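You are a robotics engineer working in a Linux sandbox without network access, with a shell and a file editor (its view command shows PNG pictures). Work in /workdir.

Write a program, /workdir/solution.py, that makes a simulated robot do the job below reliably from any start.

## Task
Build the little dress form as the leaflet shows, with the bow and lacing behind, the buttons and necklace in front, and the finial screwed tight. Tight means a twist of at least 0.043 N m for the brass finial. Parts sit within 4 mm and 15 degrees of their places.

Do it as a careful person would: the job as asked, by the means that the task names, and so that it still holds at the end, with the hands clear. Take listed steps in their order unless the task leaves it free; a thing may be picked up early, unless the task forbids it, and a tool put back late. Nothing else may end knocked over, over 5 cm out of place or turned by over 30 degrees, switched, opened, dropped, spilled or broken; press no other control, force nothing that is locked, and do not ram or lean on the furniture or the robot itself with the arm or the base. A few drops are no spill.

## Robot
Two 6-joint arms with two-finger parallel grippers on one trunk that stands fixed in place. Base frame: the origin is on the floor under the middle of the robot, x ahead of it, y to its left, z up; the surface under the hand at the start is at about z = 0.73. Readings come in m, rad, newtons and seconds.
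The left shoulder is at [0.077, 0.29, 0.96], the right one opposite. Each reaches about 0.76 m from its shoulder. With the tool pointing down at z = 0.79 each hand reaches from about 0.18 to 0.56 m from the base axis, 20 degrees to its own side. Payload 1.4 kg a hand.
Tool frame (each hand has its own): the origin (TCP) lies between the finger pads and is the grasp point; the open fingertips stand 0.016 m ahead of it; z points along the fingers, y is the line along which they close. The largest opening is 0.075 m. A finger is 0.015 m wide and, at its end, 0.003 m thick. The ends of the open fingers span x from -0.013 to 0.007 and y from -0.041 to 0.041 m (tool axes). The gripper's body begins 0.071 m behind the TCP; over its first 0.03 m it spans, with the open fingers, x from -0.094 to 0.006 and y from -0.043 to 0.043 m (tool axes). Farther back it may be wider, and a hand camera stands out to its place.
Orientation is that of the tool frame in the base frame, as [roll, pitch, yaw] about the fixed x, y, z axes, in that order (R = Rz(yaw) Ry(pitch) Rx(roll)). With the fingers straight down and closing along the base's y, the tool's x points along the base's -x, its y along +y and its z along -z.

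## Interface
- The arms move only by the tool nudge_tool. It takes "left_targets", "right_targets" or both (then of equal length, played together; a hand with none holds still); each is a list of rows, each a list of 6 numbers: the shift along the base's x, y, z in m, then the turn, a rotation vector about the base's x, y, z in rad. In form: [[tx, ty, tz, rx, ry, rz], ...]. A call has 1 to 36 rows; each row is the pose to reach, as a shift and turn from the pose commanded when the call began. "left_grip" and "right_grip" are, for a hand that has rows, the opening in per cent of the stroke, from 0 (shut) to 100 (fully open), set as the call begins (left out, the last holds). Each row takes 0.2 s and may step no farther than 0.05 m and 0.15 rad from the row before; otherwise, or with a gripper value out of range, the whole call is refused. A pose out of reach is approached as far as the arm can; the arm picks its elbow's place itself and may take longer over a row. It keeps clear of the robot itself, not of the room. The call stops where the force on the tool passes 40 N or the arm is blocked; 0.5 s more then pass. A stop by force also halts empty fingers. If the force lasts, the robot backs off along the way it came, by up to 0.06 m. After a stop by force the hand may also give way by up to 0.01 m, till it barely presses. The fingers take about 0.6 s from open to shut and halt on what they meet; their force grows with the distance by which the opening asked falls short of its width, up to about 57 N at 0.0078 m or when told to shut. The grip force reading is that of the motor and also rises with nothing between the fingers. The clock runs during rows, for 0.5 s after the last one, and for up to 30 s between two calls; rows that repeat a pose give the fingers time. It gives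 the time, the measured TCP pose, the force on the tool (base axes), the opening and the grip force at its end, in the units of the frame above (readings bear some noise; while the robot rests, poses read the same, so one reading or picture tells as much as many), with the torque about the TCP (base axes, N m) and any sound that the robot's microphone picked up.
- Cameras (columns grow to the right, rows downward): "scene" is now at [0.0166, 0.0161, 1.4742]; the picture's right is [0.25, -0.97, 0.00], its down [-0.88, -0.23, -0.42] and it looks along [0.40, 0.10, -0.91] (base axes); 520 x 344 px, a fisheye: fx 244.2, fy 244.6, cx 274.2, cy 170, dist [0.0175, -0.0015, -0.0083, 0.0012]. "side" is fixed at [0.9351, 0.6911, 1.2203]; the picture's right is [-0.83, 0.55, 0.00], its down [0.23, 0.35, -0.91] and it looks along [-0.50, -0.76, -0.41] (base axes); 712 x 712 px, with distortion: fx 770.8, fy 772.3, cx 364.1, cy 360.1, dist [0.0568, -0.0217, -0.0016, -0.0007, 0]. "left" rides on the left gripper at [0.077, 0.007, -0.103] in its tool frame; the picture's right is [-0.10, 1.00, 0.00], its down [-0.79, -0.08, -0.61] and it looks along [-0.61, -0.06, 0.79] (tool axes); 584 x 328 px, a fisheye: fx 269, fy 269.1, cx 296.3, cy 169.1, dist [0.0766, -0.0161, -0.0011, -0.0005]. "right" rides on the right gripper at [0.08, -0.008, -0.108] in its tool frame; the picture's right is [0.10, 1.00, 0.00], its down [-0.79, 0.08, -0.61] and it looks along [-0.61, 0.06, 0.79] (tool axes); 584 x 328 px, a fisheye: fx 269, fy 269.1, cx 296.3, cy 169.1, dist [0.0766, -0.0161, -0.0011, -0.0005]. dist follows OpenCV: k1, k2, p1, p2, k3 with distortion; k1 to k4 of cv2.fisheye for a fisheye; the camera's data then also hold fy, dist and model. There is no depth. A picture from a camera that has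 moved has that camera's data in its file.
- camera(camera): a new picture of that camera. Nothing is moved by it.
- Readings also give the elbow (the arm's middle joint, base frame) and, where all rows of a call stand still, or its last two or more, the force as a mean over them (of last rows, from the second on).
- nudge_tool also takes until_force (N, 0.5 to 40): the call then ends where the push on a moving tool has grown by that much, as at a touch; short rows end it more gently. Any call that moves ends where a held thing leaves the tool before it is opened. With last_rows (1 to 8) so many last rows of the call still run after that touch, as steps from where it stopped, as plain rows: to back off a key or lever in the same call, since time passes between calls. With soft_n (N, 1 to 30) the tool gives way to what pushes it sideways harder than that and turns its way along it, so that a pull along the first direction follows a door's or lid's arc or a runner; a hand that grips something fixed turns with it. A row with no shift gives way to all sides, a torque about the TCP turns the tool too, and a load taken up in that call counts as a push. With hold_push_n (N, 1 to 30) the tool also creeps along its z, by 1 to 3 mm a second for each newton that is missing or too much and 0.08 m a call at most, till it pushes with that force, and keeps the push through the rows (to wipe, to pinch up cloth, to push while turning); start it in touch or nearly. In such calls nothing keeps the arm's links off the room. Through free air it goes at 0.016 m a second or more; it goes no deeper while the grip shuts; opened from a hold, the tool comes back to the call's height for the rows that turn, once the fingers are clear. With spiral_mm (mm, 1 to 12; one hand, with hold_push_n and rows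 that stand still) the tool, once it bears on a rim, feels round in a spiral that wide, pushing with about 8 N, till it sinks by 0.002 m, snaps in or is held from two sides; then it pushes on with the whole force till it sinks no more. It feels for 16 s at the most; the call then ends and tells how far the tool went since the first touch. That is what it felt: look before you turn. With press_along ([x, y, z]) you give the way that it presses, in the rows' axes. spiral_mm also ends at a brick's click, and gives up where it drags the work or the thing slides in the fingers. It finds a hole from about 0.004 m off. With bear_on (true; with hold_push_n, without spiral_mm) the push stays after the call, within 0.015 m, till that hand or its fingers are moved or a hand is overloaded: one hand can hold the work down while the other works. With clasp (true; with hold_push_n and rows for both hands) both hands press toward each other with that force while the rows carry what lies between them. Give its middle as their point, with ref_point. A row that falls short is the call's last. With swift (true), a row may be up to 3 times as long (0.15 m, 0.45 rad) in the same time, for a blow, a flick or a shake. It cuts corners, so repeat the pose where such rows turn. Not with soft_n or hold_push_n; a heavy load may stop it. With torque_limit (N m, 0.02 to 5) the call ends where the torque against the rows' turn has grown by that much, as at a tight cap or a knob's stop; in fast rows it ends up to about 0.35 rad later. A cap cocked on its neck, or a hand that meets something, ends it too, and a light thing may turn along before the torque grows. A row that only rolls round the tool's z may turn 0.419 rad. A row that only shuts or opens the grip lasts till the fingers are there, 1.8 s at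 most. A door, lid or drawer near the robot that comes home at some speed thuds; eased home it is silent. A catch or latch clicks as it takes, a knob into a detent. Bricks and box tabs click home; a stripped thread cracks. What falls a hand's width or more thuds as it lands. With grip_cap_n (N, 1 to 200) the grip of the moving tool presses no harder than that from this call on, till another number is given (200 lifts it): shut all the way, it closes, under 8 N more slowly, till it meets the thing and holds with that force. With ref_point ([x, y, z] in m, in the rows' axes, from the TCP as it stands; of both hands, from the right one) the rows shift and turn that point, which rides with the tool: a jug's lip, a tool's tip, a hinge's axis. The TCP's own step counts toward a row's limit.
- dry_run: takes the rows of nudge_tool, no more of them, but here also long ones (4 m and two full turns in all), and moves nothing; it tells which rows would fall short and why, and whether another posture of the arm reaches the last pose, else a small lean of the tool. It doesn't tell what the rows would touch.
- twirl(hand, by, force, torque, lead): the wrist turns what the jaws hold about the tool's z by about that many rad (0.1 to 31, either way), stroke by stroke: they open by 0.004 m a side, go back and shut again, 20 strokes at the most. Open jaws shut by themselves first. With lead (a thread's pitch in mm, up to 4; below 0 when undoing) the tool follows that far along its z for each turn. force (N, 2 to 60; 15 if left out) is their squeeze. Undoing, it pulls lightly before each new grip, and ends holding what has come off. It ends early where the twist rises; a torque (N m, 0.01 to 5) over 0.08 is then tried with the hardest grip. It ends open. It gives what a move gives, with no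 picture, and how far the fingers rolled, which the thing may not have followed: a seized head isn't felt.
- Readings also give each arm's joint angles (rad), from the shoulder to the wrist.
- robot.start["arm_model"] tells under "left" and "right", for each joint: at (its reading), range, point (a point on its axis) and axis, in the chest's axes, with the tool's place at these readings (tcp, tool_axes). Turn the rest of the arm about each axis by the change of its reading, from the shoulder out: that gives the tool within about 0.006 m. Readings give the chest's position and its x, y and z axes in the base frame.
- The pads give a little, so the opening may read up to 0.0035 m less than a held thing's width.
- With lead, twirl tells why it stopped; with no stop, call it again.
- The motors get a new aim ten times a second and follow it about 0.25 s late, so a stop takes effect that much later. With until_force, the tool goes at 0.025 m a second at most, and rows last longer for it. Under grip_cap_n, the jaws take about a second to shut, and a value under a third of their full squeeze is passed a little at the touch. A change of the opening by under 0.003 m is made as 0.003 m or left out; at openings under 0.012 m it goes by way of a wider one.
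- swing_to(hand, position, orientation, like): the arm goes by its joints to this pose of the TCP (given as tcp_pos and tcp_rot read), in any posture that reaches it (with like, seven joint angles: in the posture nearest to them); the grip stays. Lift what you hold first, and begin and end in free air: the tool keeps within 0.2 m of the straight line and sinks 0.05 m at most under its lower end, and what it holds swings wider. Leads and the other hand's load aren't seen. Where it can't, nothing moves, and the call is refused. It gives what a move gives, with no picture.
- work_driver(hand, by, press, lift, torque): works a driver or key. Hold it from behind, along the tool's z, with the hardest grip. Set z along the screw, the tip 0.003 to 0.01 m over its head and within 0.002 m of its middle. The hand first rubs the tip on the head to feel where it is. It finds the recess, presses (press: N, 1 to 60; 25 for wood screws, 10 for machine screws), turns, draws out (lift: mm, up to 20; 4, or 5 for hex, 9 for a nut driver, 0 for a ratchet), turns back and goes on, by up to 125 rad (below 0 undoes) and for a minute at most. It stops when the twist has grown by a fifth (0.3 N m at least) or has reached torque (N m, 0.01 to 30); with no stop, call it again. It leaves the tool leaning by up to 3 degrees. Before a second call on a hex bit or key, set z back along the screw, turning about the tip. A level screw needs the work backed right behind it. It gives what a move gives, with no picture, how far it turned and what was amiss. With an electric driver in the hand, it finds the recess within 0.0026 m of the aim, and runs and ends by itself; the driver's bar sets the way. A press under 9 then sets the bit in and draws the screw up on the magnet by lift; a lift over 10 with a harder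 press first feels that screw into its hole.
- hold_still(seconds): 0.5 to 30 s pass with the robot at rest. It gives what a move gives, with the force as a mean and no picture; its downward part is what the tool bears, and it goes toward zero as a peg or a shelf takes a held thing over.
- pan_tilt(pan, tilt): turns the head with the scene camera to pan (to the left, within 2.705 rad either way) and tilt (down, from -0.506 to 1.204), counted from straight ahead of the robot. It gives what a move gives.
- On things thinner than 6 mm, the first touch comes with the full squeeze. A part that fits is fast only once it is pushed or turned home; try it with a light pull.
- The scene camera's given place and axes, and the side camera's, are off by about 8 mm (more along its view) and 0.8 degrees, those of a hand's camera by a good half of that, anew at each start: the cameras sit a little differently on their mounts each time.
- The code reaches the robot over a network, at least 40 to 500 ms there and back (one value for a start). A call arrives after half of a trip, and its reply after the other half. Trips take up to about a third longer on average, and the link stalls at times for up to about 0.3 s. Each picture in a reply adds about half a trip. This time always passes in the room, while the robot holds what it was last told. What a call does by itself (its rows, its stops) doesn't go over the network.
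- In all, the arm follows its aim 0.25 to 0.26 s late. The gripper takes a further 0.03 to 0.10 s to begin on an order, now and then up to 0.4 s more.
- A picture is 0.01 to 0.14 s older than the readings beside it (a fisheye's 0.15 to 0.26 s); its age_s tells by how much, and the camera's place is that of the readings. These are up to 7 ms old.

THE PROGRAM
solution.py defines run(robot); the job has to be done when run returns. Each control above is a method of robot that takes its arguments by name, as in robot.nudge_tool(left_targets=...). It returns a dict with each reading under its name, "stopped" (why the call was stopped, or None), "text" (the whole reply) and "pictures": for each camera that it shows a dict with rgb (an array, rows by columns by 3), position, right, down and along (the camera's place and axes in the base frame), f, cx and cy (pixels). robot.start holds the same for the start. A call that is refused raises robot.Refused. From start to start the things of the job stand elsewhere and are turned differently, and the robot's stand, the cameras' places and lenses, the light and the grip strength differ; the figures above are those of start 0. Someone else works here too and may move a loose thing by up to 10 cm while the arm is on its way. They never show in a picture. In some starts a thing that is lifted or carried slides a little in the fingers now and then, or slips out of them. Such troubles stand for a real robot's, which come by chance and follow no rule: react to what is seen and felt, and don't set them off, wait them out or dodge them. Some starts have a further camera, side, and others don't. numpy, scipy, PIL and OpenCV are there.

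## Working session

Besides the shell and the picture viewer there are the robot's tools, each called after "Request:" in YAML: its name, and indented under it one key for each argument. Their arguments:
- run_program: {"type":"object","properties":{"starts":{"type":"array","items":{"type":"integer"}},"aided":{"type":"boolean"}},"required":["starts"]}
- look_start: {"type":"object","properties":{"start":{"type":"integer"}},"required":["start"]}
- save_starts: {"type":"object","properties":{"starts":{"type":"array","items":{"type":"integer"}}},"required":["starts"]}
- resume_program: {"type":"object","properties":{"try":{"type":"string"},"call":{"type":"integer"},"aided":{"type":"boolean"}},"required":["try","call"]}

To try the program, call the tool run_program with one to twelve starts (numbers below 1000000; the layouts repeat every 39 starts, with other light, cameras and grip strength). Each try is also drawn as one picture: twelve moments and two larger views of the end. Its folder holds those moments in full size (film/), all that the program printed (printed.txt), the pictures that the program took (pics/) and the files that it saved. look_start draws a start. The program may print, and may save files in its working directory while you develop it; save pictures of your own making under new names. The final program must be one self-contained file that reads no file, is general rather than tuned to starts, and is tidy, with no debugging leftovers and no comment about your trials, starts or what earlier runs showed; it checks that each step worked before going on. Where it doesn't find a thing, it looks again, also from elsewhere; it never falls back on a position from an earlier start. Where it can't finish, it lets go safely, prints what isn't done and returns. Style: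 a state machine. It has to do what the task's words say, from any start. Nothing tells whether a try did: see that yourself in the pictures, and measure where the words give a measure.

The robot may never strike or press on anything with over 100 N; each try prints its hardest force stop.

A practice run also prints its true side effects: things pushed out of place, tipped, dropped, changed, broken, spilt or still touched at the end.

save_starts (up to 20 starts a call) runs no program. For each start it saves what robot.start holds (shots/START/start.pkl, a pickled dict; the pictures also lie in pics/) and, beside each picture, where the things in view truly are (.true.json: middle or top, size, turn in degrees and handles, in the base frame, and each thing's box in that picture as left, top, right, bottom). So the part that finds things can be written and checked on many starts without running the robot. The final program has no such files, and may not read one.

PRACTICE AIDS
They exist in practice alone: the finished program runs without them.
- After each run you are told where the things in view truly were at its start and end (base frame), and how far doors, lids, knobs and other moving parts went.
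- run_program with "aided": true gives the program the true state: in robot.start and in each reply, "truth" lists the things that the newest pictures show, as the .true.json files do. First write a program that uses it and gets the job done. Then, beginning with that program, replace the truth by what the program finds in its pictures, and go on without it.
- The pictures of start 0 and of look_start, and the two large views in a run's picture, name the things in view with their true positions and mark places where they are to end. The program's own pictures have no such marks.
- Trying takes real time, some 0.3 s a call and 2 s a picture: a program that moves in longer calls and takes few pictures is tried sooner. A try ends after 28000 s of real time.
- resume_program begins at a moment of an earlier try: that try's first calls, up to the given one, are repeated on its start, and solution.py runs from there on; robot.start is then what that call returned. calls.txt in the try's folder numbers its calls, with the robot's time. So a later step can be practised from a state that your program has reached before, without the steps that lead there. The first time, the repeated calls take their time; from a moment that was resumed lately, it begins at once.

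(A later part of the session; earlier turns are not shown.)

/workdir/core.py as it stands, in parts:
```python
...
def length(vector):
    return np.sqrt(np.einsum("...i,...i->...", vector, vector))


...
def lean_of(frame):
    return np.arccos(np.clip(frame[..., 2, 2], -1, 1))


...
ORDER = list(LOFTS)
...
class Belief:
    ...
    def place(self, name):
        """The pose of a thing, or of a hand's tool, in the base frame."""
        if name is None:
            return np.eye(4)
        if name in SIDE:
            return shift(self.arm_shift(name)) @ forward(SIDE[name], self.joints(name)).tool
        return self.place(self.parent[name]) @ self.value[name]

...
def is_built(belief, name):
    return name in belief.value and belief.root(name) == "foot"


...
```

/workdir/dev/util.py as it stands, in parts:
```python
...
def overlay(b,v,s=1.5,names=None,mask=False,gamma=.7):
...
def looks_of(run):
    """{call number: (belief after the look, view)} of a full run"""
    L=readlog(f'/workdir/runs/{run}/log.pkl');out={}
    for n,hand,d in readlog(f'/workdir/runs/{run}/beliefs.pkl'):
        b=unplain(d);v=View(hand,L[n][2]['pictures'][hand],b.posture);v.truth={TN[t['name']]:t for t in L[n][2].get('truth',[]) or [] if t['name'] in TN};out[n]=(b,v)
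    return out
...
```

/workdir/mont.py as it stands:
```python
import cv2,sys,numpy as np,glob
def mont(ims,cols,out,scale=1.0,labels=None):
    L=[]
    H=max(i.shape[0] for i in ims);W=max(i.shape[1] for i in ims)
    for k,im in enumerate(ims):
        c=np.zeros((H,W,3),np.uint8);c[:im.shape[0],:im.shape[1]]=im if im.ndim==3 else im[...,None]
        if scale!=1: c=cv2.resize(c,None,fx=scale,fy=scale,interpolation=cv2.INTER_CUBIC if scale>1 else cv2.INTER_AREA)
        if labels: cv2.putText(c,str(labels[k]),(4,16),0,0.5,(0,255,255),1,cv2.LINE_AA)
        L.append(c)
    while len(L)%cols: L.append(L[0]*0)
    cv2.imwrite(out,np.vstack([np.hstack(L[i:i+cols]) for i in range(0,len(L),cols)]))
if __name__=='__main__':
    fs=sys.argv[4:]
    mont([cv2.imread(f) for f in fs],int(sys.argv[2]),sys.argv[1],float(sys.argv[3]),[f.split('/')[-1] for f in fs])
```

Request:
run_program:
  starts: [76,58,62,67,71,46]
  aided: true

```text
start 76: the program ran to its end; ended at 806 s after 567 calls; force stops 0; side effects: none; picture: runs/030_start76/film.png
truly, at the start (base frame, m): cast foot middle [0.403, -0.05, 0.752], turned -135.0 degrees; turned column middle [0.308, -0.006, 0.759], turned 34.0 degrees; large skirt hoop middle [0.59, 0.039, 0.755], turned -120.0 degrees; middle skirt hoop middle [0.312, -0.3, 0.755], turned -29.0 degrees; small skirt hoop middle [0.463, 0.102, 0.755], turned -105.0 degrees; hip block middle [0.269, -0.139, 0.758], turned -90.0 degrees; corset block middle [0.515, -0.096, 0.76], turned -160.0 degrees; bust block middle [0.537, 0.202, 0.761], turned 149.0 degrees; neck piece middle [0.378, -0.177, 0.752], turned -149.0 degrees; brass finial middle [0.308, 0.07, 0.739], turned -130.0 degrees; teal project board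 middle [0.424, -0.071, 0.734], turned -135.0 degrees; dress form leaflet middle [0.62, -0.268, 0.863], turned -134.0 degrees
truly, at the end (base frame, m): cast foot middle [0.403, -0.05, 0.752], turned -135.0 degrees; turned column middle [0.403, -0.05, 0.775], turned 42.0 degrees; large skirt hoop middle [0.403, -0.05, 0.801], turned -138.0 degrees; middle skirt hoop middle [0.403, -0.05, 0.823], turned -43.0 degrees; small skirt hoop middle [0.402, -0.049, 0.845], turned -131.0 degrees; hip block middle [0.406, -0.053, 0.87], turned -134.0 degrees; corset block middle [0.4, -0.048, 0.9], turned -138.0 degrees; bust block middle [0.4, -0.047, 0.933], turned -133.0 degrees; neck piece middle [0.402, -0.05, 0.958], turned -135.0 degrees; brass finial middle [0.402, -0.05, 0.973], turned 59.0 degrees
The dress form is built.

start 58: the program ran to its end; ended at 827 s after 564 calls; force stops 0; side effects: none; picture: runs/030_start58/film.png
truly, at the start (base frame, m): cast foot middle [0.368, -0.085, 0.752], turned -135.0 degrees; turned column middle [0.329, 0.102, 0.751], turned -123.0 degrees; large skirt hoop middle [0.555, 0.003, 0.755], turned -120.0 degrees; middle skirt hoop middle [0.286, -0.272, 0.755], turned -155.0 degrees; small skirt hoop middle [0.428, 0.067, 0.755], turned -105.0 degrees; hip block middle [0.22, -0.018, 0.755], turned 123.0 degrees; corset block middle [0.48, -0.132, 0.76], turned -160.0 degrees; bust block middle [0.528, 0.175, 0.761], turned 11.0 degrees; neck piece middle [0.337, -0.171, 0.752], turned -118.0 degrees; brass finial middle [0.306, 0.004, 0.748], turned -38.0 degrees; dress form leaflet middle [0.581, -0.307, 0.863], turned -133.0 degrees; teal project board middle [0.389, -0.106, 0.734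], turned -135.0 degrees
truly, at the end (base frame, m): cast foot middle [0.368, -0.085, 0.752], turned -135.0 degrees; turned column middle [0.368, -0.085, 0.775], turned -141.0 degrees; large skirt hoop middle [0.368, -0.085, 0.801], turned 131.0 degrees; middle skirt hoop middle [0.368, -0.085, 0.823], turned -136.0 degrees; small skirt hoop middle [0.368, -0.084, 0.845], turned -138.0 degrees; hip block middle [0.371, -0.088, 0.87], turned -139.0 degrees; corset block middle [0.367, -0.082, 0.9], turned -138.0 degrees; bust block middle [0.366, -0.082, 0.933], turned -133.0 degrees; neck piece middle [0.369, -0.085, 0.958], turned -136.0 degrees; brass finial middle [0.369, -0.085, 0.973], turned -90.0 degrees; dress form leaflet middle [0.581, -0.307, 0.863], turned -133.0 degrees; teal project board middle [0.389, -0.106, 0.734], turned -135.0 degrees
The dress form is built.

start 62: the program ran to its end; ended at 988 s after 582 calls; force stops 0; side effects: none; picture: runs/030_start62/film.png
truly, at the start (base frame, m): cast foot middle [0.403, -0.12, 0.752], turned -135.0 degrees; turned column middle [0.24, -0.218, 0.759], turned -172.0 degrees; large skirt hoop middle [0.59, -0.032, 0.755], turned -120.0 degrees; middle skirt hoop middle [0.334, -0.354, 0.755], turned -154.0 degrees; small skirt hoop middle [0.463, 0.032, 0.755], turned -105.0 degrees; hip block middle [0.279, -0.03, 0.755], turned -160.0 degrees; corset block middle [0.515, -0.167, 0.76], turned -160.0 degrees; bust block middle [0.54, 0.151, 0.761], turned -128.0 degrees; neck piece middle [0.384, -0.21, 0.752], turned -177.0 degrees; brass finial middle [0.383, 0.082, 0.739], turned -18.0 degrees; teal project board middle [0.424, -0.142, 0.734], turned -135.0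 degrees; dress form leaflet middle [0.615, -0.332, 0.863], turned -135.0 degrees
truly, at the end (base frame, m): cast foot middle [0.403, -0.12, 0.752], turned -135.0 degrees; turned column middle [0.403, -0.12, 0.775], turned -137.0 degrees; large skirt hoop middle [0.402, -0.12, 0.801], turned 133.0 degrees; middle skirt hoop middle [0.402, -0.12, 0.823], turned 137.0 degrees; small skirt hoop middle [0.402, -0.12, 0.845], turned -133.0 degrees; hip block middle [0.405, -0.123, 0.87], turned -133.0 degrees; corset block middle [0.4, -0.118, 0.9], turned -136.0 degrees; bust block middle [0.399, -0.118, 0.933], turned -133.0 degrees; neck piece middle [0.402, -0.12, 0.958], turned 134.0 degrees; brass finial middle [0.402, -0.12, 0.973], turned -164.0 degrees; teal project board middle [0.424, -0.142, 0.734], turned -135.0 degrees
Setback: the middle hoop isn't where it was expected.
The dress form is built.

start 67: the program ran to its end; ended at 884 s after 515 calls; force stops 0; side effects: none; picture: runs/030_start67/film.png
truly, at the start (base frame, m): cast foot middle [0.474, 0.021, 0.752], turned -135.0 degrees; turned column middle [0.354, 0.129, 0.751], turned -155.0 degrees; large skirt hoop middle [0.661, 0.109, 0.755], turned -120.0 degrees; middle skirt hoop middle [0.38, -0.2, 0.755], turned 142.0 degrees; small skirt hoop middle [0.538, 0.241, 0.755], turned 48.0 degrees; hip block middle [0.324, -0.057, 0.758], turned 137.0 degrees; corset block middle [0.421, -0.069, 0.76], turned -87.0 degrees; bust block middle [0.659, 0.303, 0.761], turned 150.0 degrees; neck piece middle [0.477, -0.164, 0.752], turned 46.0 degrees; brass finial middle [0.44, 0.134, 0.748], turned 106.0 degrees
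truly, at the end (base frame, m): cast foot middle [0.474, 0.021, 0.752], turned -135.0 degrees; turned column middle [0.474, 0.021, 0.775], turned -141.0 degrees; large skirt hoop middle [0.474, 0.021, 0.801], turned -146.0 degrees; middle skirt hoop middle [0.474, 0.021, 0.823], turned -152.0 degrees; small skirt hoop middle [0.474, 0.021, 0.845], turned 23.0 degrees; hip block middle [0.475, 0.017, 0.87], turned -162.0 degrees; corset block middle [0.473, 0.024, 0.9], turned -168.0 degrees; bust block middle [0.473, 0.025, 0.933], turned -173.0 degrees; neck piece middle [0.473, 0.021, 0.958], turned 4.0 degrees; brass finial middle [0.473, 0.021, 0.973], turned -129.0 degrees
Setback: the finial is out of reach.
Setback: the finial is out of reach.
Setback: the finial is out of reach.
Setback: the finial is out of reach.
Setback: the finial is out of reach.
Setback: the finial is out of reach.
Setback: the finial is out of reach.
Setback: the finial is out of reach.
Setback: the finial is out of reach.
Setback: the finial is out of reach.
Setback: the finial is out of reach.
Setback: the finial is out of reach.
Setback: the finial is out of reach.
Setback: the finial is out of reach.
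Setback: the finial is out of reach.
Setback: the finial is out of reach.
Setback: the finial is out of reach.
Setback: the finial is out of reach.
Setback: the finial is out of reach.
Setback: the finial is out of reach.
Setback: the finial is out of reach.
Setback: the finial is out of reach.
Setback: the finial is out of reach.
Setback: the finial is out of reach.
Setback: the finial is out of reach.
Setback: the finial is out of reach.
Not done: the large hoop is out of line; the large hoop is turned by -11 degrees; the middle hoop is out of line; the middle hoop is turned by -16 degrees; the small hoop is out of line; the small hoop is turned by -22 degrees; the hip is out of line; the hip is turned by -26 degrees; the corset is out of line; the corset is turned by -31 degrees; the bust is out of line; the bust is turned by -35 degrees; the neck is out of line; the finial is out of line.

start 71: the program ran to its end; ended at 809 s after 540 calls; force stops 0; side effects: none; picture: runs/030_start71/film.png
truly, at the start (base frame, m): cast foot middle [0.403, -0.05, 0.752], turned -135.0 degrees; turned column middle [0.25, 0.025, 0.751], turned -83.0 degrees; large skirt hoop middle [0.59, 0.039, 0.755], turned -120.0 degrees; middle skirt hoop middle [0.322, -0.272, 0.755], turned 111.0 degrees; small skirt hoop middle [0.463, 0.102, 0.755], turned -105.0 degrees; hip block middle [0.231, -0.137, 0.758], turned 25.0 degrees; corset block middle [0.515, -0.096, 0.76], turned -160.0 degrees; bust block middle [0.538, 0.188, 0.761], turned 57.0 degrees; neck piece middle [0.441, -0.231, 0.752], turned 110.0 degrees; brass finial middle [0.374, 0.025, 0.748], turned 8.0 degrees; teal project board middle [0.424, -0.071, 0.734], turned -135.0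 degrees; dress form leaflet middle [0.605, -0.277, 0.863], turned -134.0 degrees
truly, at the end (base frame, m): cast foot middle [0.403, -0.049, 0.752], turned -135.0 degrees; turned column middle [0.403, -0.049, 0.775], turned 132.0 degrees; large skirt hoop middle [0.402, -0.049, 0.801], turned -138.0 degrees; middle skirt hoop middle [0.402, -0.05, 0.823], turned -135.0 degrees; small skirt hoop middle [0.403, -0.05, 0.845], turned -135.0 degrees; hip block middle [0.406, -0.054, 0.87], turned -135.0 degrees; corset block middle [0.4, -0.049, 0.9], turned -135.0 degrees; bust block middle [0.4, -0.049, 0.933], turned -133.0 degrees; neck piece middle [0.402, -0.051, 0.958], turned 45.0 degrees; brass finial middle [0.402, -0.051, 0.973], turned -162.0 degrees
The dress form is built.

start 46: the program ran to its end; ended at 843 s after 524 calls; force stops 0; side effects: none; picture: runs/030_start46/film.png
truly, at the start (base frame, m): cast foot middle [0.438, -0.156, 0.752], turned -135.0 degrees; turned column middle [0.351, -0.026, 0.751], turned 27.0 degrees; large skirt hoop middle [0.626, -0.067, 0.755], turned -120.0 degrees; middle skirt hoop middle [0.351, -0.282, 0.755], turned 130.0 degrees; small skirt hoop middle [0.45, 0.03, 0.755], turned -153.0 degrees; hip block middle [0.287, -0.091, 0.754], turned 56.0 degrees; corset block middle [0.55, -0.202, 0.76], turned -160.0 degrees; bust block middle [0.544, 0.106, 0.761], turned 86.0 degrees; neck piece middle [0.477, -0.272, 0.752], turned -125.0 degrees; brass finial middle [0.387, -0.055, 0.748], turned -138.0 degrees; teal project board middle [0.46, -0.177, 0.734], turned -135.0 degrees; dress form leaflet middle [0.65, -0.368, 0.863], turned -135.0 degrees
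truly, at the end (base frame, m): cast foot middle [0.439, -0.155, 0.752], turned -135.0 degrees; turned column middle [0.439, -0.155, 0.775], turned -45.0 degrees; large skirt hoop middle [0.439, -0.155, 0.801], turned 136.0 degrees; middle skirt hoop middle [0.44, -0.155, 0.823], turned 46.0 degrees; small skirt hoop middle [0.44, -0.155, 0.845], turned 135.0 degrees; hip block middle [0.443, -0.158, 0.87], turned -135.0 degrees; corset block middle [0.438, -0.152, 0.9], turned -136.0 degrees; bust block middle [0.437, -0.152, 0.933], turned -131.0 degrees; neck piece middle [0.44, -0.154, 0.958], turned -134.0 degrees; brass finial middle [0.44, -0.154, 0.973], turned -55.0 degrees; teal project board middle [0.46, -0.177, 0.734], turned -135.0 degrees
The dress form is built.
```

```bash
cd /workdir/runs; grep -n "twist\|STATE take\|STATE insp" 030_start67/notes.txt | head -40 | sed 's/\[(.cas.*)\]//' | cut -c1-220; grep -m1 -B8 "STATE recover" 030_start67/notes.txt | cut -c1-220; cd ../dev; python3 - <<'EOF'
from util import *
Ls=looks_of('030_start67')
for k,(b,v) in list(Ls.items())[-75::8]:
    if 'finial' in b.value and is_built(b,'finial'): print(k,'foot',b.value['foot'][:2,3]*1000,'lean',np.array([lean_of(b.place(n)) for n in ORDER])*57.3,'off',np.array([length(b.value[n][:2,3]) for n in ORDER[1:]])*1000)
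k=max(Ls);b,v=Ls[k];v2=Ls[sorted(Ls)[-2]]
mont([overlay(b,v,1.5),overlay(*Ls[sorted(k for k in Ls if Ls[k][1].hand!=v.hand)[-1]],1.5)],2,'/tmp/v.png')
EOF
```

```text
352:[315 t535 c76] twist [-3.5 -3.6 -5.5 -5.4 -5.1 -4.7 -3.9 -5.5] wind 5.1 thread 5.2  foo(7.7,3.5,0.7|2|0/0) bus(8.2,3.4,-0.1|3|1/0) nec(8.5,2.9,-0.7|-1|1/0) fin(8.7,2.7,-0.7|17|1/0)
363:[324 t550 c77] twist [-3.5 -3.7 -5.9 -5.5 -5.  -4.5 -3.9 -5.5] wind 5.3 thread 4.5  foo(7.0,3.6,0.7|2|0/0) bus(8.2,3.5,-0.1|3|1/0) nec(9.4,3.2,-0.7|2|1/0) fin(9.6,3.0,-0.4|29|1/0)
374:[333 t566 c78] twist [-4.1 -4.  -5.6 -5.6 -4.8 -4.1 -3.9 -5.5] wind 5.3 thread 4.2  foo(6.5,3.6,0.7|2|0/0) bus(8.3,3.3,-0.2|4|1/0) nec(9.4,2.8,-0.8|3|1/0) fin(9.6,2.6,-0.7|43|1/0)
383:[340 t579 c79] twist [-4.6 -4.3 -5.8 -5.5 -5.5 -4.3 -3.6 -5.5] wind 5.4 thread 4.0  foo(6.1,3.9,0.7|3|0/0) bus(8.1,2.5,-0.2|3|1/0) nec(9.2,3.0,-0.8|2|1/0) fin(9.3,2.8,-0.9|-35|1/0)
392:[347 t593 c80] twist [-4.7 -4.5 -5.9 -5.8 -5.2 -4.2 -3.5 -5.5] wind 5.6 thread 3.8  foo(5.6,4.1,0.7|3|0/0) bus(8.1,2.8,-0.2|3|1/0) nec(9.2,3.3,-0.8|2|1/0) fin(9.3,3.1,-0.2|-22|1/0)
401:[354 t606 c80] twist [-4.8 -4.8 -5.8 -5.8 -4.4 -4.4 -4.  -5.5] wind 5.6 thread 3.5  foo(5.2,4.1,0.7|3|0/0) bus(8.2,3.0,-0.2|4|1/0) nec(8.3,3.4,-0.8|2|1/0) fin(8.5,3.3,-0.5|-9|1/0)
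410:[361 t620 c81] twist [-5.1 -4.9 -5.9 -5.8 -5.1 -4.3 -3.5 -5.5] wind 5.7 thread 3.1  foo(4.8,4.1,0.7|3|0/0) bus(8.3,3.0,-0.2|3|1/0) nec(8.4,3.6,-0.8|3|1/0) fin(8.6,3.4,-0.8|4|1/0)
419:[368 t634 c82] twist [-5.1 -5.1 -6.2 -5.8 -4.5 -4.2 -3.7 -5.5] wind 5.8 thread 2.9  foo(4.6,4.0,0.7|3|0/0) bus(8.2,2.9,-0.2|4|1/0) nec(8.3,3.4,-0.8|3|1/0) fin(8.5,3.2,-1.1|17|1/0)
428:[375 t647 c82] twist [-5.5 -4.8 -6.3 -5.8 -4.8 -4.5 -3.6 -5.5] wind 5.8 thread 2.6  foo(4.2,4.3,0.7|3|0/0) bus(8.2,2.8,-0.2|3|1/0) nec(8.2,3.2,-0.8|3|1/0) fin(8.4,3.1,-0.4|29|1/0)
437:[382 t661 c83] twist [-5.3 -5.  -6.4 -5.9 -5.2 -4.7 -3.9 -5.5] wind 6.0 thread 2.4  foo(4.1,4.4,0.7|3|0/0) bus(8.2,2.9,-0.2|3|1/0) nec(8.1,3.4,-0.8|2|1/0) fin(8.2,3.2,-0.6|40|1/0)
446:[389 t674 c84] twist [-5.6 -5.  -6.5 -5.7 -5.3 -4.7 -3.9 -5.5] wind 5.9 thread 2.0  foo(4.1,4.7,0.7|3|0/0) bus(8.0,3.0,-0.2|3|1/0) nec(7.9,3.4,-0.8|1|1/0) fin(8.0,3.3,-1.0|-36|1/0)
455:[396 t688 c84] twist [-5.4 -5.2 -6.4 -5.8 -5.1 -4.4 -4.1 -5.5] wind 6.0 thread 1.7  foo(3.9,4.6,0.7|3|0/0) bus(8.1,3.0,-0.2|3|1/0) nec(8.0,3.5,-0.8|2|1/0) fin(8.1,3.3,-0.2|-22|1/0)
464:[403 t701 c85] twist [-5.7 -5.1 -6.5 -5.8 -4.6 -4.5 -3.8 -5.5] wind 6.0 thread 1.5  foo(3.9,4.9,0.7|3|0/0) bus(8.2,2.9,-0.2|3|1/0) nec(8.3,3.4,-0.8|2|1/0) fin(8.4,3.2,-0.5|-10|1/0)
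473:[410 t715 c86] twist [-5.6 -5.5 -6.5 -5.7 -4.9 -4.8 -4.1 -5.5] wind 6.0 thread 1.3  foo(3.8,4.8,0.7|3|0/0) bus(8.2,2.9,-0.2|3|1/0) nec(8.2,3.3,-0.8|1|1/0) fin(8.4,3.2,-0.7|2|1/0)
482:[417 t729 c87] twist [-5.5 -5.3 -6.8 -5.7 -5.  -4.6 -4.  -5.5] wind 6.1 thread 1.0  foo(3.6,4.8,0.7|3|0/0) bus(8.2,3.0,-0.2|3|1/0) nec(8.2,3.4,-0.8|2|1/0) fin(8.4,3.3,-1.0|15|1/0)
491:[424 t742 c87] twist [-5.5 -5.4 -6.9 -5.7 -4.7 -4.4 -3.9 -5.5] wind 6.1 thread 0.6  foo(3.5,4.9,0.7|4|0/0) bus(8.2,3.1,-0.2|3|1/0) nec(8.1,3.6,-0.8|2|1/0) fin(8.3,3.5,-0.4|28|1/0)
498:[429 t749 c88] twist [-5.8 -6.1 -6.3 -5.7 -4.8 -4.1 -3.5 -5.5] wind 6.0 thread 0.5  foo(3.5,4.8,0.7|3|0/0) bus(8.4,3.2,-0.2|4|1/1) nec(9.0,2.6,-0.8|4|1/1) fin(8.9,2.5,-0.5|-27|1/1)
501:[431 t752 c88] twist [-6.  -6.3 -6.1 -5.6 -4.8 -4.6 -4.3 -6. ] wind 5.9 thread 0.4  foo(3.4,4.7,0.7|3|0/0) bus(8.6,3.0,-0.2|3|1/1) nec(9.1,3.5,-0.8|3|0/1) fin(9.0,3.5,-0.6|6|0/1)
504:[433 t755 c89] twist [-5.9 -6.4 -6.1 -5.6 -4.5 -4.9 -4.4 -5.9] wind 5.9 thread 0.4  foo(3.2,4.7,0.7|3|0/0) bus(8.6,2.8,-0.2|2|1/2) nec(9.0,3.3,-0.8|3|1/1) fin(8.8,3.2,-0.6|41|1/1)
508:[436 t761 c90] twist [-6.  -5.9 -6.  -5.7 -4.6 -4.5 -4.4 -5.5] wind 5.9 thread 0.4  foo(3.2,4.8,0.7|3|0/0) bus(8.1,3.2,-0.2|3|1/0) nec(8.1,3.5,-0.8|2|1/0) fin(8.2,3.3,-0.5|40|1/0)
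517:[443 t770 c90] twist [-5.8 -6.3 -5.9 -5.7 -4.6 -4.2 -3.6 -5.5] wind 5.9 thread 0.2  foo(3.0,4.6,0.7|3|0/0) bus(8.3,3.1,-0.2|4|1/1) nec(9.0,3.5,-0.8|4|1/1) fin(8.9,3.4,-0.8|-15|1/1)
520:[445 t773 c91] twist [-6.2 -6.2 -5.9 -5.6 -4.3 -4.7 -4.5 -5.9] wind 5.8 thread 0.2  foo(2.9,4.6,0.7|3|0/0) bus(8.7,3.1,-0.2|3|1/1) nec(9.1,2.6,-0.8|3|1/1) fin(9.0,3.5,-0.9|19|1/1)
523:[447 t776 c91] twist [-6.3 -6.3 -5.7 -5.6 -4.4 -5.2 -4.2 -5.8] wind 5.8 thread 0.1  foo(2.9,4.7,0.7|3|0/0) bus(8.1,2.9,-0.3|2|1/2) nec(8.4,3.3,-0.8|3|1/1) fin(9.1,3.2,-0.9|-37|1/1)
527:[450 t782 c92] twist [-6.  -5.8 -6.  -5.7 -4.9 -4.7 -4.3 -5.5] wind 5.8 thread 0.1  foo(2.9,4.6,0.7|3|0/0) bus(8.1,3.7,-0.2|2|1/0) nec(8.0,4.2,-0.8|2|1/0) fin(8.1,4.1,-0.9|-37|1/0)
536:[457 t791 c93] twist [-6.1 -6.1 -5.8 -5.6 -4.3 -4.7 -4.  -5.5] wind 5.8 thread -0.1  foo(2.9,4.4,0.7|3|0/0) bus(8.7,3.3,-0.2|3|1/1) nec(9.1,2.8,-0.8|3|1/0) fin(8.9,2.7,-1.1|-2|1/0)
539:[459 t794 c93] twist [-6.  -6.2 -5.8 -5.7 -4.2 -4.7 -4.2 -5.8] wind 5.8 thread -0.0  foo(2.6,4.2,0.7|3|0/0) bus(8.3,3.0,-0.3|4|1/2) nec(8.7,2.5,-0.9|3|1/0) fin(8.4,2.4,-1.1|33|1/0)
542:[461 t797 c94] twist [-5.9 -6.9 -5.6 -5.5 -4.9 -5.  -4.  -5.8] wind 5.7 thread 0.0  foo(2.6,4.1,0.7|2|0/0) bus(8.6,2.8,-0.3|3|1/2) nec(8.9,2.2,-0.9|2|1/0) fin(8.7,3.1,-1.1|-23|1/0)
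546:[464 t803 c94] twist [-6.1 -6.  -5.7 -5.5 -4.7 -4.4 -4.3 -5.5] wind 5.7 thread 0.0  foo(2.5,4.1,0.7|2|0/0) bus(8.3,3.4,-0.2|3|1/0) nec(8.3,3.7,-0.8|1|1/0) fin(8.5,3.6,-0.0|-24|1/0)
557:[473 t814 c95] twist [-6.1 -6.5 -5.5 -5.6 -3.8 -4.6 -3.9 -5.5] wind 5.7 thread -0.3  foo(2.3,3.9,0.6|2|0/0) bus(8.5,3.5,-0.3|4|1/2) nec(8.8,2.9,-0.9|4|1/0) fin(8.6,2.9,-1.3|12|1/0)
560:[475 t817 c96] twist [-6.  -6.7 -5.6 -5.4 -4.3 -5.2 -4.6 -5.7] wind 5.7 thread -0.3  foo(2.3,4.1,0.6|2|0/0) bus(8.0,3.5,-0.3|2|1/2) nec(9.1,3.2,-0.9|1|1/0) fin(8.8,3.3,-1.4|44|1/0)
563:[477 t820 c96] twist [-6.5 -6.3 -5.7 -5.2 -4.7 -4.6 -4.6 -5.7] wind 5.6 thread -0.2  foo(2.4,4.1,0.6|2|0/0) bus(8.2,3.1,-0.3|2|1/2) nec(8.5,3.7,-0.9|2|1/0) fin(8.2,3.9,-1.3|-10|1/0)
567:[480 t826 c97] twist [-6.3 -5.5 -5.7 -5.4 -4.5 -4.7 -4.4 -5.5] wind 5.6 thread -0.2  foo(2.4,4.2,0.6|2|0/0) bus(8.3,3.4,-0.2|3|1/0) nec(8.2,3.8,-0.8|1|1/0) fin(8.3,3.7,-0.2|-11|1/0)
576:[487 t835 c98] twist [-6.1 -6.4 -5.6 -5.2 -4.1 -4.6 -3.9 -5.5] wind 5.6 thread -0.5  foo(2.3,4.1,0.6|2|0/0) bus(8.3,3.1,-0.2|4|1/1) nec(8.6,3.6,-0.9|4|1/1) fin(9.4,3.5,-0.5|23|1/1)
579:[489 t838 c98] twist [-6.1 -6.4 -5.7 -5.3 -4.2 -5.  -4.  -5.6] wind 5.6 thread -0.5  foo(2.3,4.1,0.6|2|0/0) bus(8.5,3.5,-0.3|3|1/2) nec(8.7,3.1,-0.9|3|1/1) fin(8.5,3.1,-0.5|-33|1/1)
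582:[491 t841 c99] twist [-6.1 -6.3 -5.6 -5.2 -3.9 -4.9 -4.2 -5.6] wind 5.6 thread -0.5  foo(2.2,4.1,0.6|2|0/0) bus(8.4,3.6,-0.3|3|1/2) nec(8.6,4.3,-0.9|4|1/1) fin(8.3,4.4,-0.5|3|1/1)
586:[494 t847 c99] twist [-6.2 -5.6 -5.8 -5.2 -4.5 -4.5 -4.4 -5.5] wind 5.6 thread -0.5  foo(2.1,4.1,0.6|1|0/0) bus(8.3,3.6,-0.2|3|1/0) nec(8.2,4.1,-0.8|2|1/0) fin(8.3,4.0,-0.5|1|1/0)
598:[504 t859 c100] twist [-7.  -6.  -6.6 -6.5 -4.8 -5.  -3.8 -5.5] wind 6.5 thread -1.0  foo(1.9,4.2,0.6|1|0/0) bus(8.9,3.1,-0.3|5|1/2) nec(8.9,2.7,-0.9|7|1/0) fin(8.7,2.7,-1.0|32|1/0)
601:[506 t862 c101] twist [-8.9 -7.7 -7.6 -7.9 -6.2 -7.5 -7.2 -6.5] wind 7.9 thread -0.9  foo(2.1,4.3,0.6|1|0/0) bus(8.1,3.4,-0.4|2|1/2) nec(8.6,3.2,-0.9|5|1/0) fin(8.4,3.5,-1.0|-42|1/0)
604:[508 t865 c101] twist [-11.1 -10.   -8.9  -9.3  -9.3  -9.3 -10.2  -7.9] wind 9.4 thread -0.9  foo(2.1,4.8,0.6|-0|0/0) bus(8.1,3.1,-1.4|-0|1/2) nec(8.9,3.3,-0.9|5|1/0) fin(8.9,3.6,-2.0|-41|1/0)
609:[512 t872 c102] twist [-5.9 -4.6 -5.7 -5.6 -4.4 -4.5 -4.6 -5.5] wind 5.5 thread -0.9  foo(1.9,4.9,0.6|-0|0/0) bus(8.3,3.6,-0.2|3|1/0) nec(9.2,4.2,-0.8|0|1/0) fin(9.3,4.1,-0.9|43|1/0)
[508 t865 c101] twist [-11.1 -10.   -8.9  -9.3  -9.3  -9.3 -10.2  -7.9] wind 9.4 thread -0.9 [('cas', -135.0), ('lar', -156.0), ('mid', -165.0), ('sma', 6.0), ('bus', 157.0), ('nec', -36.0)] foo(2.1,4.8,0.6|-0|0/0) bus(8
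[509 t868 c101] glide l miss [ 1.  -0.3  0.4] [ 0.  -0.3 -0.3]
[510 t869 c101] grip l 30 -> 29.6
[511 t872 c101] glide l miss [0.1 0.3 0.9] [-0.1  0.1 -0.3]
[512 t872 c102] look r rig:0.98/0.86/106 boa:0.77/0.64/120 || foo(2.1,4.9,0.6|-0|0/0) bus(5.6,5.4,-0.3|-1|0/0) nec(6.2,6.3,-0.8|-3|0/0) fin(6.2,6.4,-0.9|40|0/0)
[512 t872 c102] twist [-5.9 -4.6 -5.7 -5.6 -4.4 -4.5 -4.6 -5.5] wind 5.5 thread -0.9 [('cas', -135.0), ('lar', -146.0), ('mid', -152.0), ('sma', 23.0), ('bus', -173.0), ('nec', 4.0)] foo(1.9,4.9,0.6|-0|0/0) bus(8.3,3.6,-
[513 t875 c102] glide l miss [ 0.1  0.3 -0.3] [-0.  -0.1  0. ]
[513 t875 c102] STATE inspect 
[513 t875 c102] STATE recover the finial is out of reach @__init__:2298 < inspect:2599 < g:2689
324 foot [ -0.82 -30.35] lean [0.12 0.16 0.19 0.21 0.27 0.3  0.34 0.35 0.25 0.25] off [0.23 0.13 0.16 0.23 0.12 0.36 0.36 0.23 0.  ]
348 foot [  0.24 -32.1 ] lean [0.14 0.39 0.57 0.56 0.65 0.75 0.71 0.77 0.62 0.62] off [0.49 1.28 0.36 0.29 0.61 0.24 0.65 0.13 0.  ]
376 foot [  0.96 -33.21] lean [0.17 0.55 0.73 0.65 0.67 0.82 0.74 0.77 0.56 0.56] off [0.45 2.35 0.53 0.43 0.8  0.27 0.73 0.18 0.  ]
404 foot [  0.74 -33.9 ] lean [0.2  0.64 0.87 0.73 0.73 0.84 0.76 0.8  0.64 0.64] off [0.24 2.67 0.61 0.38 0.86 0.31 0.83 0.21 0.  ]
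431 foot [  0.9  -34.18] lean [0.23 0.54 0.51 0.43 0.56 0.52 0.68 0.71 0.5  0.5 ] off [0.43 3.24 0.68 0.47 0.95 0.33 0.92 0.19 0.  ]
450 foot [  1.36 -34.52] lean [0.25 0.37 0.24 0.42 0.44 0.35 0.51 0.54 0.48 0.48] off [0.51 3.86 0.25 0.55 0.97 0.29 0.88 0.16 0.  ]
467 foot [  2.02 -34.26] lean [0.26 0.59 0.51 0.5  0.58 0.96 0.79 0.8  0.6  0.6 ] off [0.65 4.56 0.34 0.54 0.87 0.3  0.96 0.24 0.  ]
487 foot [  1.91 -34.46] lean [0.27 0.58 0.53 0.49 0.55 0.97 0.75 0.78 0.56 0.56] off [0.65 4.76 0.23 0.46 0.89 0.35 0.92 0.11 0.  ]
506 foot [  2.14 -34.93] lean [0.28 0.27 0.46 0.97 1.09 0.76 1.09 1.13 1.03 1.03] off [1.08 4.95 0.26 0.51 1.01 0.23 1.05 0.18 0.  ]
```

View /tmp/v.png

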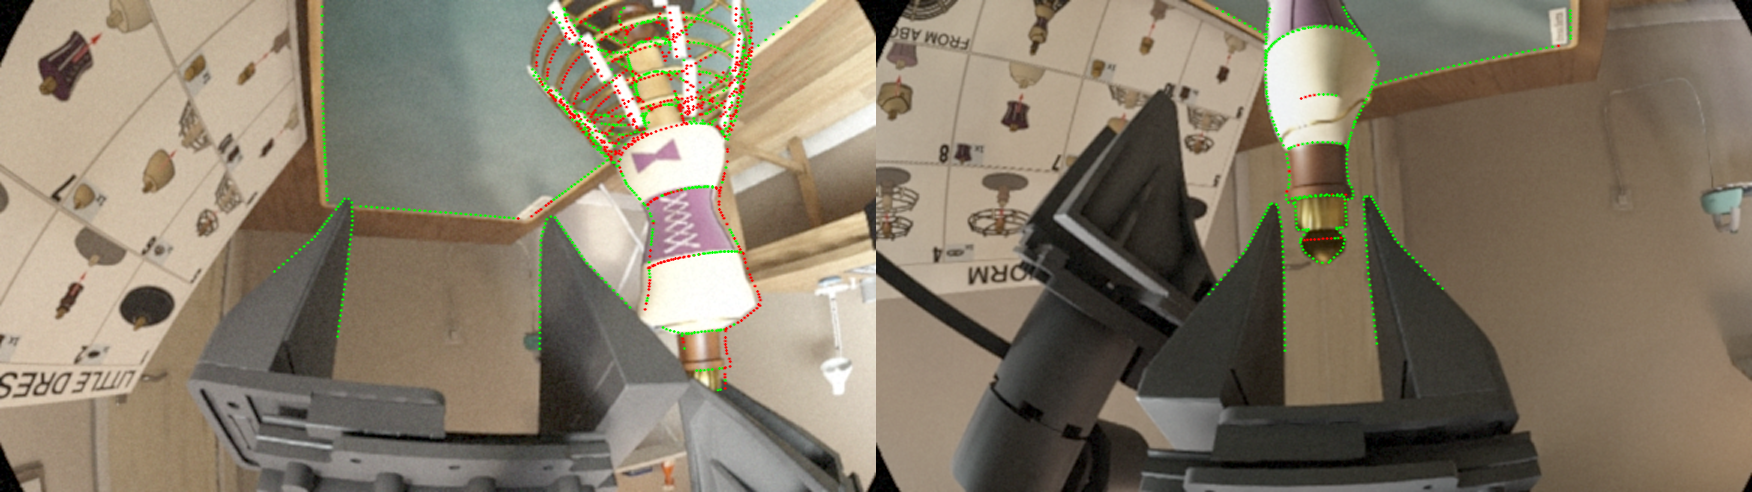

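```bash
cd /workdir; wc -l src/*.py; cat src/88_finial.py
```

```text
   112 src/10_geometry.py
   118 src/20_kinematics.py
   132 src/30_shapes.py
    34 src/32_tables.py
    38 src/34_parts.py
   170 src/40_belief.py
   377 src/50_vision.py
   253 src/55_search.py
   169 src/60_room.py
   143 src/70_rig.py
    87 src/75_views.py
   253 src/80_plans.py
   375 src/85_handling.py
   199 src/88_finial.py
   191 src/90_builder.py
  2651 total
# ---------------------------------------------------------------------------------------
# Screwing the finial on.  The form is a torsion spring: every square joint turns freely
# through its play and then gives in step with the twist, so its wind-up is the gauge.
# ---------------------------------------------------------------------------------------

FINIAL = STANDING["finial"]
PITCH = 1 * MM
JOINTS = ORDER[1:-1]
# The wind-up of one joint: at the end of its play, and under about 0.1 N m.
PLAY, TIGHT = 5.5 * DEG, 9.0 * DEG
CAREFUL_TURN = 35 * DEG
# Ever smaller turns to and fro leave neighbouring joints at opposite ends of their play.
SETTLING_TURNS = PLAY * np.array([14, -10, 6, -2])
SETTLED_TWIST = PLAY * np.array([-1, 1, 1, -1, -1, 1, 1, -1])


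class Sweep:
    """An arc on which a tilted hand goes round the finial; angle 0 is its anticlockwise end."""

    def __init__(self, rig, hand=None):
        """Plans the easiest arc, or the one that begins where this hand holds the finial."""
        self.rig, self.belief = rig, rig.belief
        belief, steps = rig.belief, SWEEP_STEPS["finial"]
        self.span = (steps - 1) * ROUND_STEP
        if hand:
            self.hand = hand
            self.grasp = invert(shift(belief.place("finial")[:3, 3])) @ belief.place(hand)
            return
        options = []
        for hand in SIDE:
            grasps = FINIAL.turns[:, None] @ FINIAL.grasps
            ease = ease_of(work_room(belief, hand, FINIAL), self.axis() @ grasps)
            ease = np.min([np.roll(ease, k, 0) for k in range(steps)], 0)
            options.append((ease.max(), hand, grasps.reshape(-1, 4, 4)[ease.argmax()]))
        ease, self.hand, self.grasp = max(options, key=lambda option: option[0])
        if ease == 0:
            raise Setback("the finial is out of reach")

    def axis(self, straight=True):
        """Where the finial would be if the form stood straight, or else where it is."""
        place = self.belief.place("finial")[:3, 3]
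        return shift(np.r_[self.belief.place("foot")[:2, 3], place[2]] if straight else place)

    def tool(self, angle, straight=True):
        return self.axis(straight) @ spin(angle) @ self.grasp

    def arc(self, start, end, straight=True):
        return self.tool(np.linspace(start, end, 2 + int(abs(end - start) / (6 * DEG)))[1:], straight)

    def watch(self):
        """Brings the other hand to where it sees the form from the side and is clear of the arc."""
        points = carry(self.belief.place("foot"), np.outer([0.02, 0.12, 0.21], UP))
        clear_of = self.belief.solve(self.hand, self.tool(np.linspace(0, -self.span, 5)))

        def liking(rays):
            return (1 + (rays @ self.tool(0.0)[:3, 1]) ** 2) / (1 + ((rays[:, 2] - 0.35) / 0.3) ** 2)

        if not watch(self.rig, OTHER[self.hand], points, liking, clear_of):
            raise Setback("there is no place to watch the form from")

    def hover(self, angle):
        """Brings the open hand from anywhere to above the finial, and the other one to watch."""
        rig, hand = self.rig, self.hand
        above = raised(self.tool(angle), LIFT)
        if length(miss_of(self.belief, hand, above)) > 0.01:
            make_way(rig, hand, self.tool(angle))
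        rig.travel(hand, self.belief.solve(hand, above), FINIAL.opening)
        self.watch()

    def come(self, angle):
        self.hover(angle)
        for height in (0.016, 0.0):
            look_at(self.rig, "finial", list(SIDE))
            self.rig.glide(self.hand, raised(self.tool(angle, False), height))

    def take(self, angle):
        rig, hand = self.rig, self.hand
        for _ in range(3):
            look_at(rig, "finial", [hand])
            if length(miss_of(self.belief, hand, self.tool(angle, False))) < 1.3 * MM:
                break
            rig.glide(hand, self.tool(angle, False), speed=0.003)
        close_on(rig, hand, FINIAL)

    def turn(self, *angles):
        """Turns the held finial through some angles, the first being the present one."""
        self.rig.glide(self.hand, *np.concatenate([self.arc(*pair) for pair in zip(angles, angles[1:])]),
                       speed=0.04)
        loosen_form(self.belief, 1.5)
        if not self.rig.holds(self.hand):
            raise Setback("the finial slipped out of the fingers")

    def let_go(self):
        let_go(self.rig, self.hand, FINIAL)
        release_form(self.belief)

    def go_back(self, angle):
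        self.rig.glide(self.hand, *self.arc(angle, 0.0, False), speed=0.04)

    def leave(self):
        self.rig.glide(self.hand, raised(self.belief.place(self.hand), LIFT))


def assume_twist(belief, twist):
    for name, turned in zip(JOINTS, np.broadcast_to(twist, len(JOINTS))):
        joint = belief.value[name] @ spin(turned - yaw_of(belief.value[name]))
        belief.fade(name, joint, np.array([1, 1, 1, 1, 1, 0]))


def read_twist(rig, hand, doubt=3 * DEG):
    """How far each joint of the form is turned, found from the foot up; None if that is unclear."""
    belief = rig.belief
    view, seen = rig.look(hand, skip=ORDER), {}
    fit_edges(belief, view, ["foot"])
    for name in JOINTS[:-1]:
        belief.loosen_turn(name, doubt / 2 if name in FACED else doubt)
        seen |= fit_edges(belief, view, [name])
    fit_edges(belief, view, ["neck", "finial"])
    if sum(name in seen and seen[name].support > SUPPORT_NEEDED for name in CAGES) < 2:
        return None
    return np.array([yaw_of(belief.value[name]) for name in JOINTS])


def wind_up(twist):
    """The clockwise turn of one joint, from those between the hoops, which show best."""
    return -np.average(twist[:4], weights=(1, 1, 4, 4))


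def start_thread(rig, hand):
    """Sets the held finial on the stud and gives it a first turn."""
    belief = rig.belief
    line_up(rig, hand)
    lower(rig, hand, THREAD_LENGTH - 0.7 * MM)
    sweep = Sweep(rig, hand)
    put_on_stud(belief, THREAD_LENGTH)
    sweep.watch()
    return sweep


def thread_left(belief):
    return belief.value["finial"][2, 3] - HEIGHT["neck"]


def stroke(sweep, careful):
    """One clockwise stroke of the held finial, which is then let go; tells if it is tight."""
    rig, belief, eye = sweep.rig, sweep.belief, OTHER[sweep.hand]
    angle, wound, clear = 0.0, PLAY, True
    while angle > -sweep.span + 3 * DEG and wound < TIGHT and clear:
        step = min(CAREFUL_TURN, (TIGHT + 0.8 * DEG - wound) * len(JOINTS) * 1.2) if careful else sweep.span
        step = min(step, sweep.span + angle)
        sunk = min(PITCH * step / (2 * np.pi), max(thread_left(belief), 0))
        belief.value["finial"] = raised(belief.value["finial"], -sunk)
        sweep.turn(angle, angle - step)
        angle -= step
        if careful:
            assume_twist(belief, -wound)
            twist = read_twist(rig, eye)
            clear = twist is not None
            wound = wind_up(twist) if clear else wound + step / len(JOINTS)
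    if wound > PLAY + 0.5 * DEG:
        back = min((wound - PLAY) * len(JOINTS), -angle)
        sweep.turn(angle, angle + back)
        angle += back
    sweep.let_go()
    belief.loosen("finial", sigmas(0, 0.15, 0, 0))
    sweep.go_back(angle)
    assume_twist(belief, -PLAY)
    read_twist(rig, eye)
    if not clear:
        raise Setback("the hoops can't be made out")
    return wound >= TIGHT


def settle(sweep, twist):
    """Takes the twist and the bend out of the form, by its finial."""
    angles = np.r_[0, np.cumsum(SETTLING_TURNS)] - PLAY * len(JOINTS)
    angles = np.r_[twist, angles] if twist > angles[0] + 10 * DEG else angles
    angles = angles - (angles.max() + angles.min() + sweep.span) / 2
    sweep.come(angles[0])
    sweep.take(angles[0])
    sweep.turn(*angles)
    assume_twist(sweep.belief, SETTLED_TWIST)
    sweep.let_go()
    sweep.leave()


def faults_of(belief, farthest):
    """What is still amiss with the form, in words."""
    faults, foot = [], belief.place("foot")
    for name in ORDER[1:]:
        frame = belief.place(name)
        turn = wrap(yaw_of(frame) - yaw_of(foot))
        if length((frame - foot)[:2, 3]) > farthest or lean_of(frame) > 8 * DEG:
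            faults.append(f"the {name} is out of line")
        if name not in ROUND and abs(turn) > 10 * DEG:
            faults.append(f"the {name} is turned by {turn / DEG:.0f} degrees")
    return faults
```

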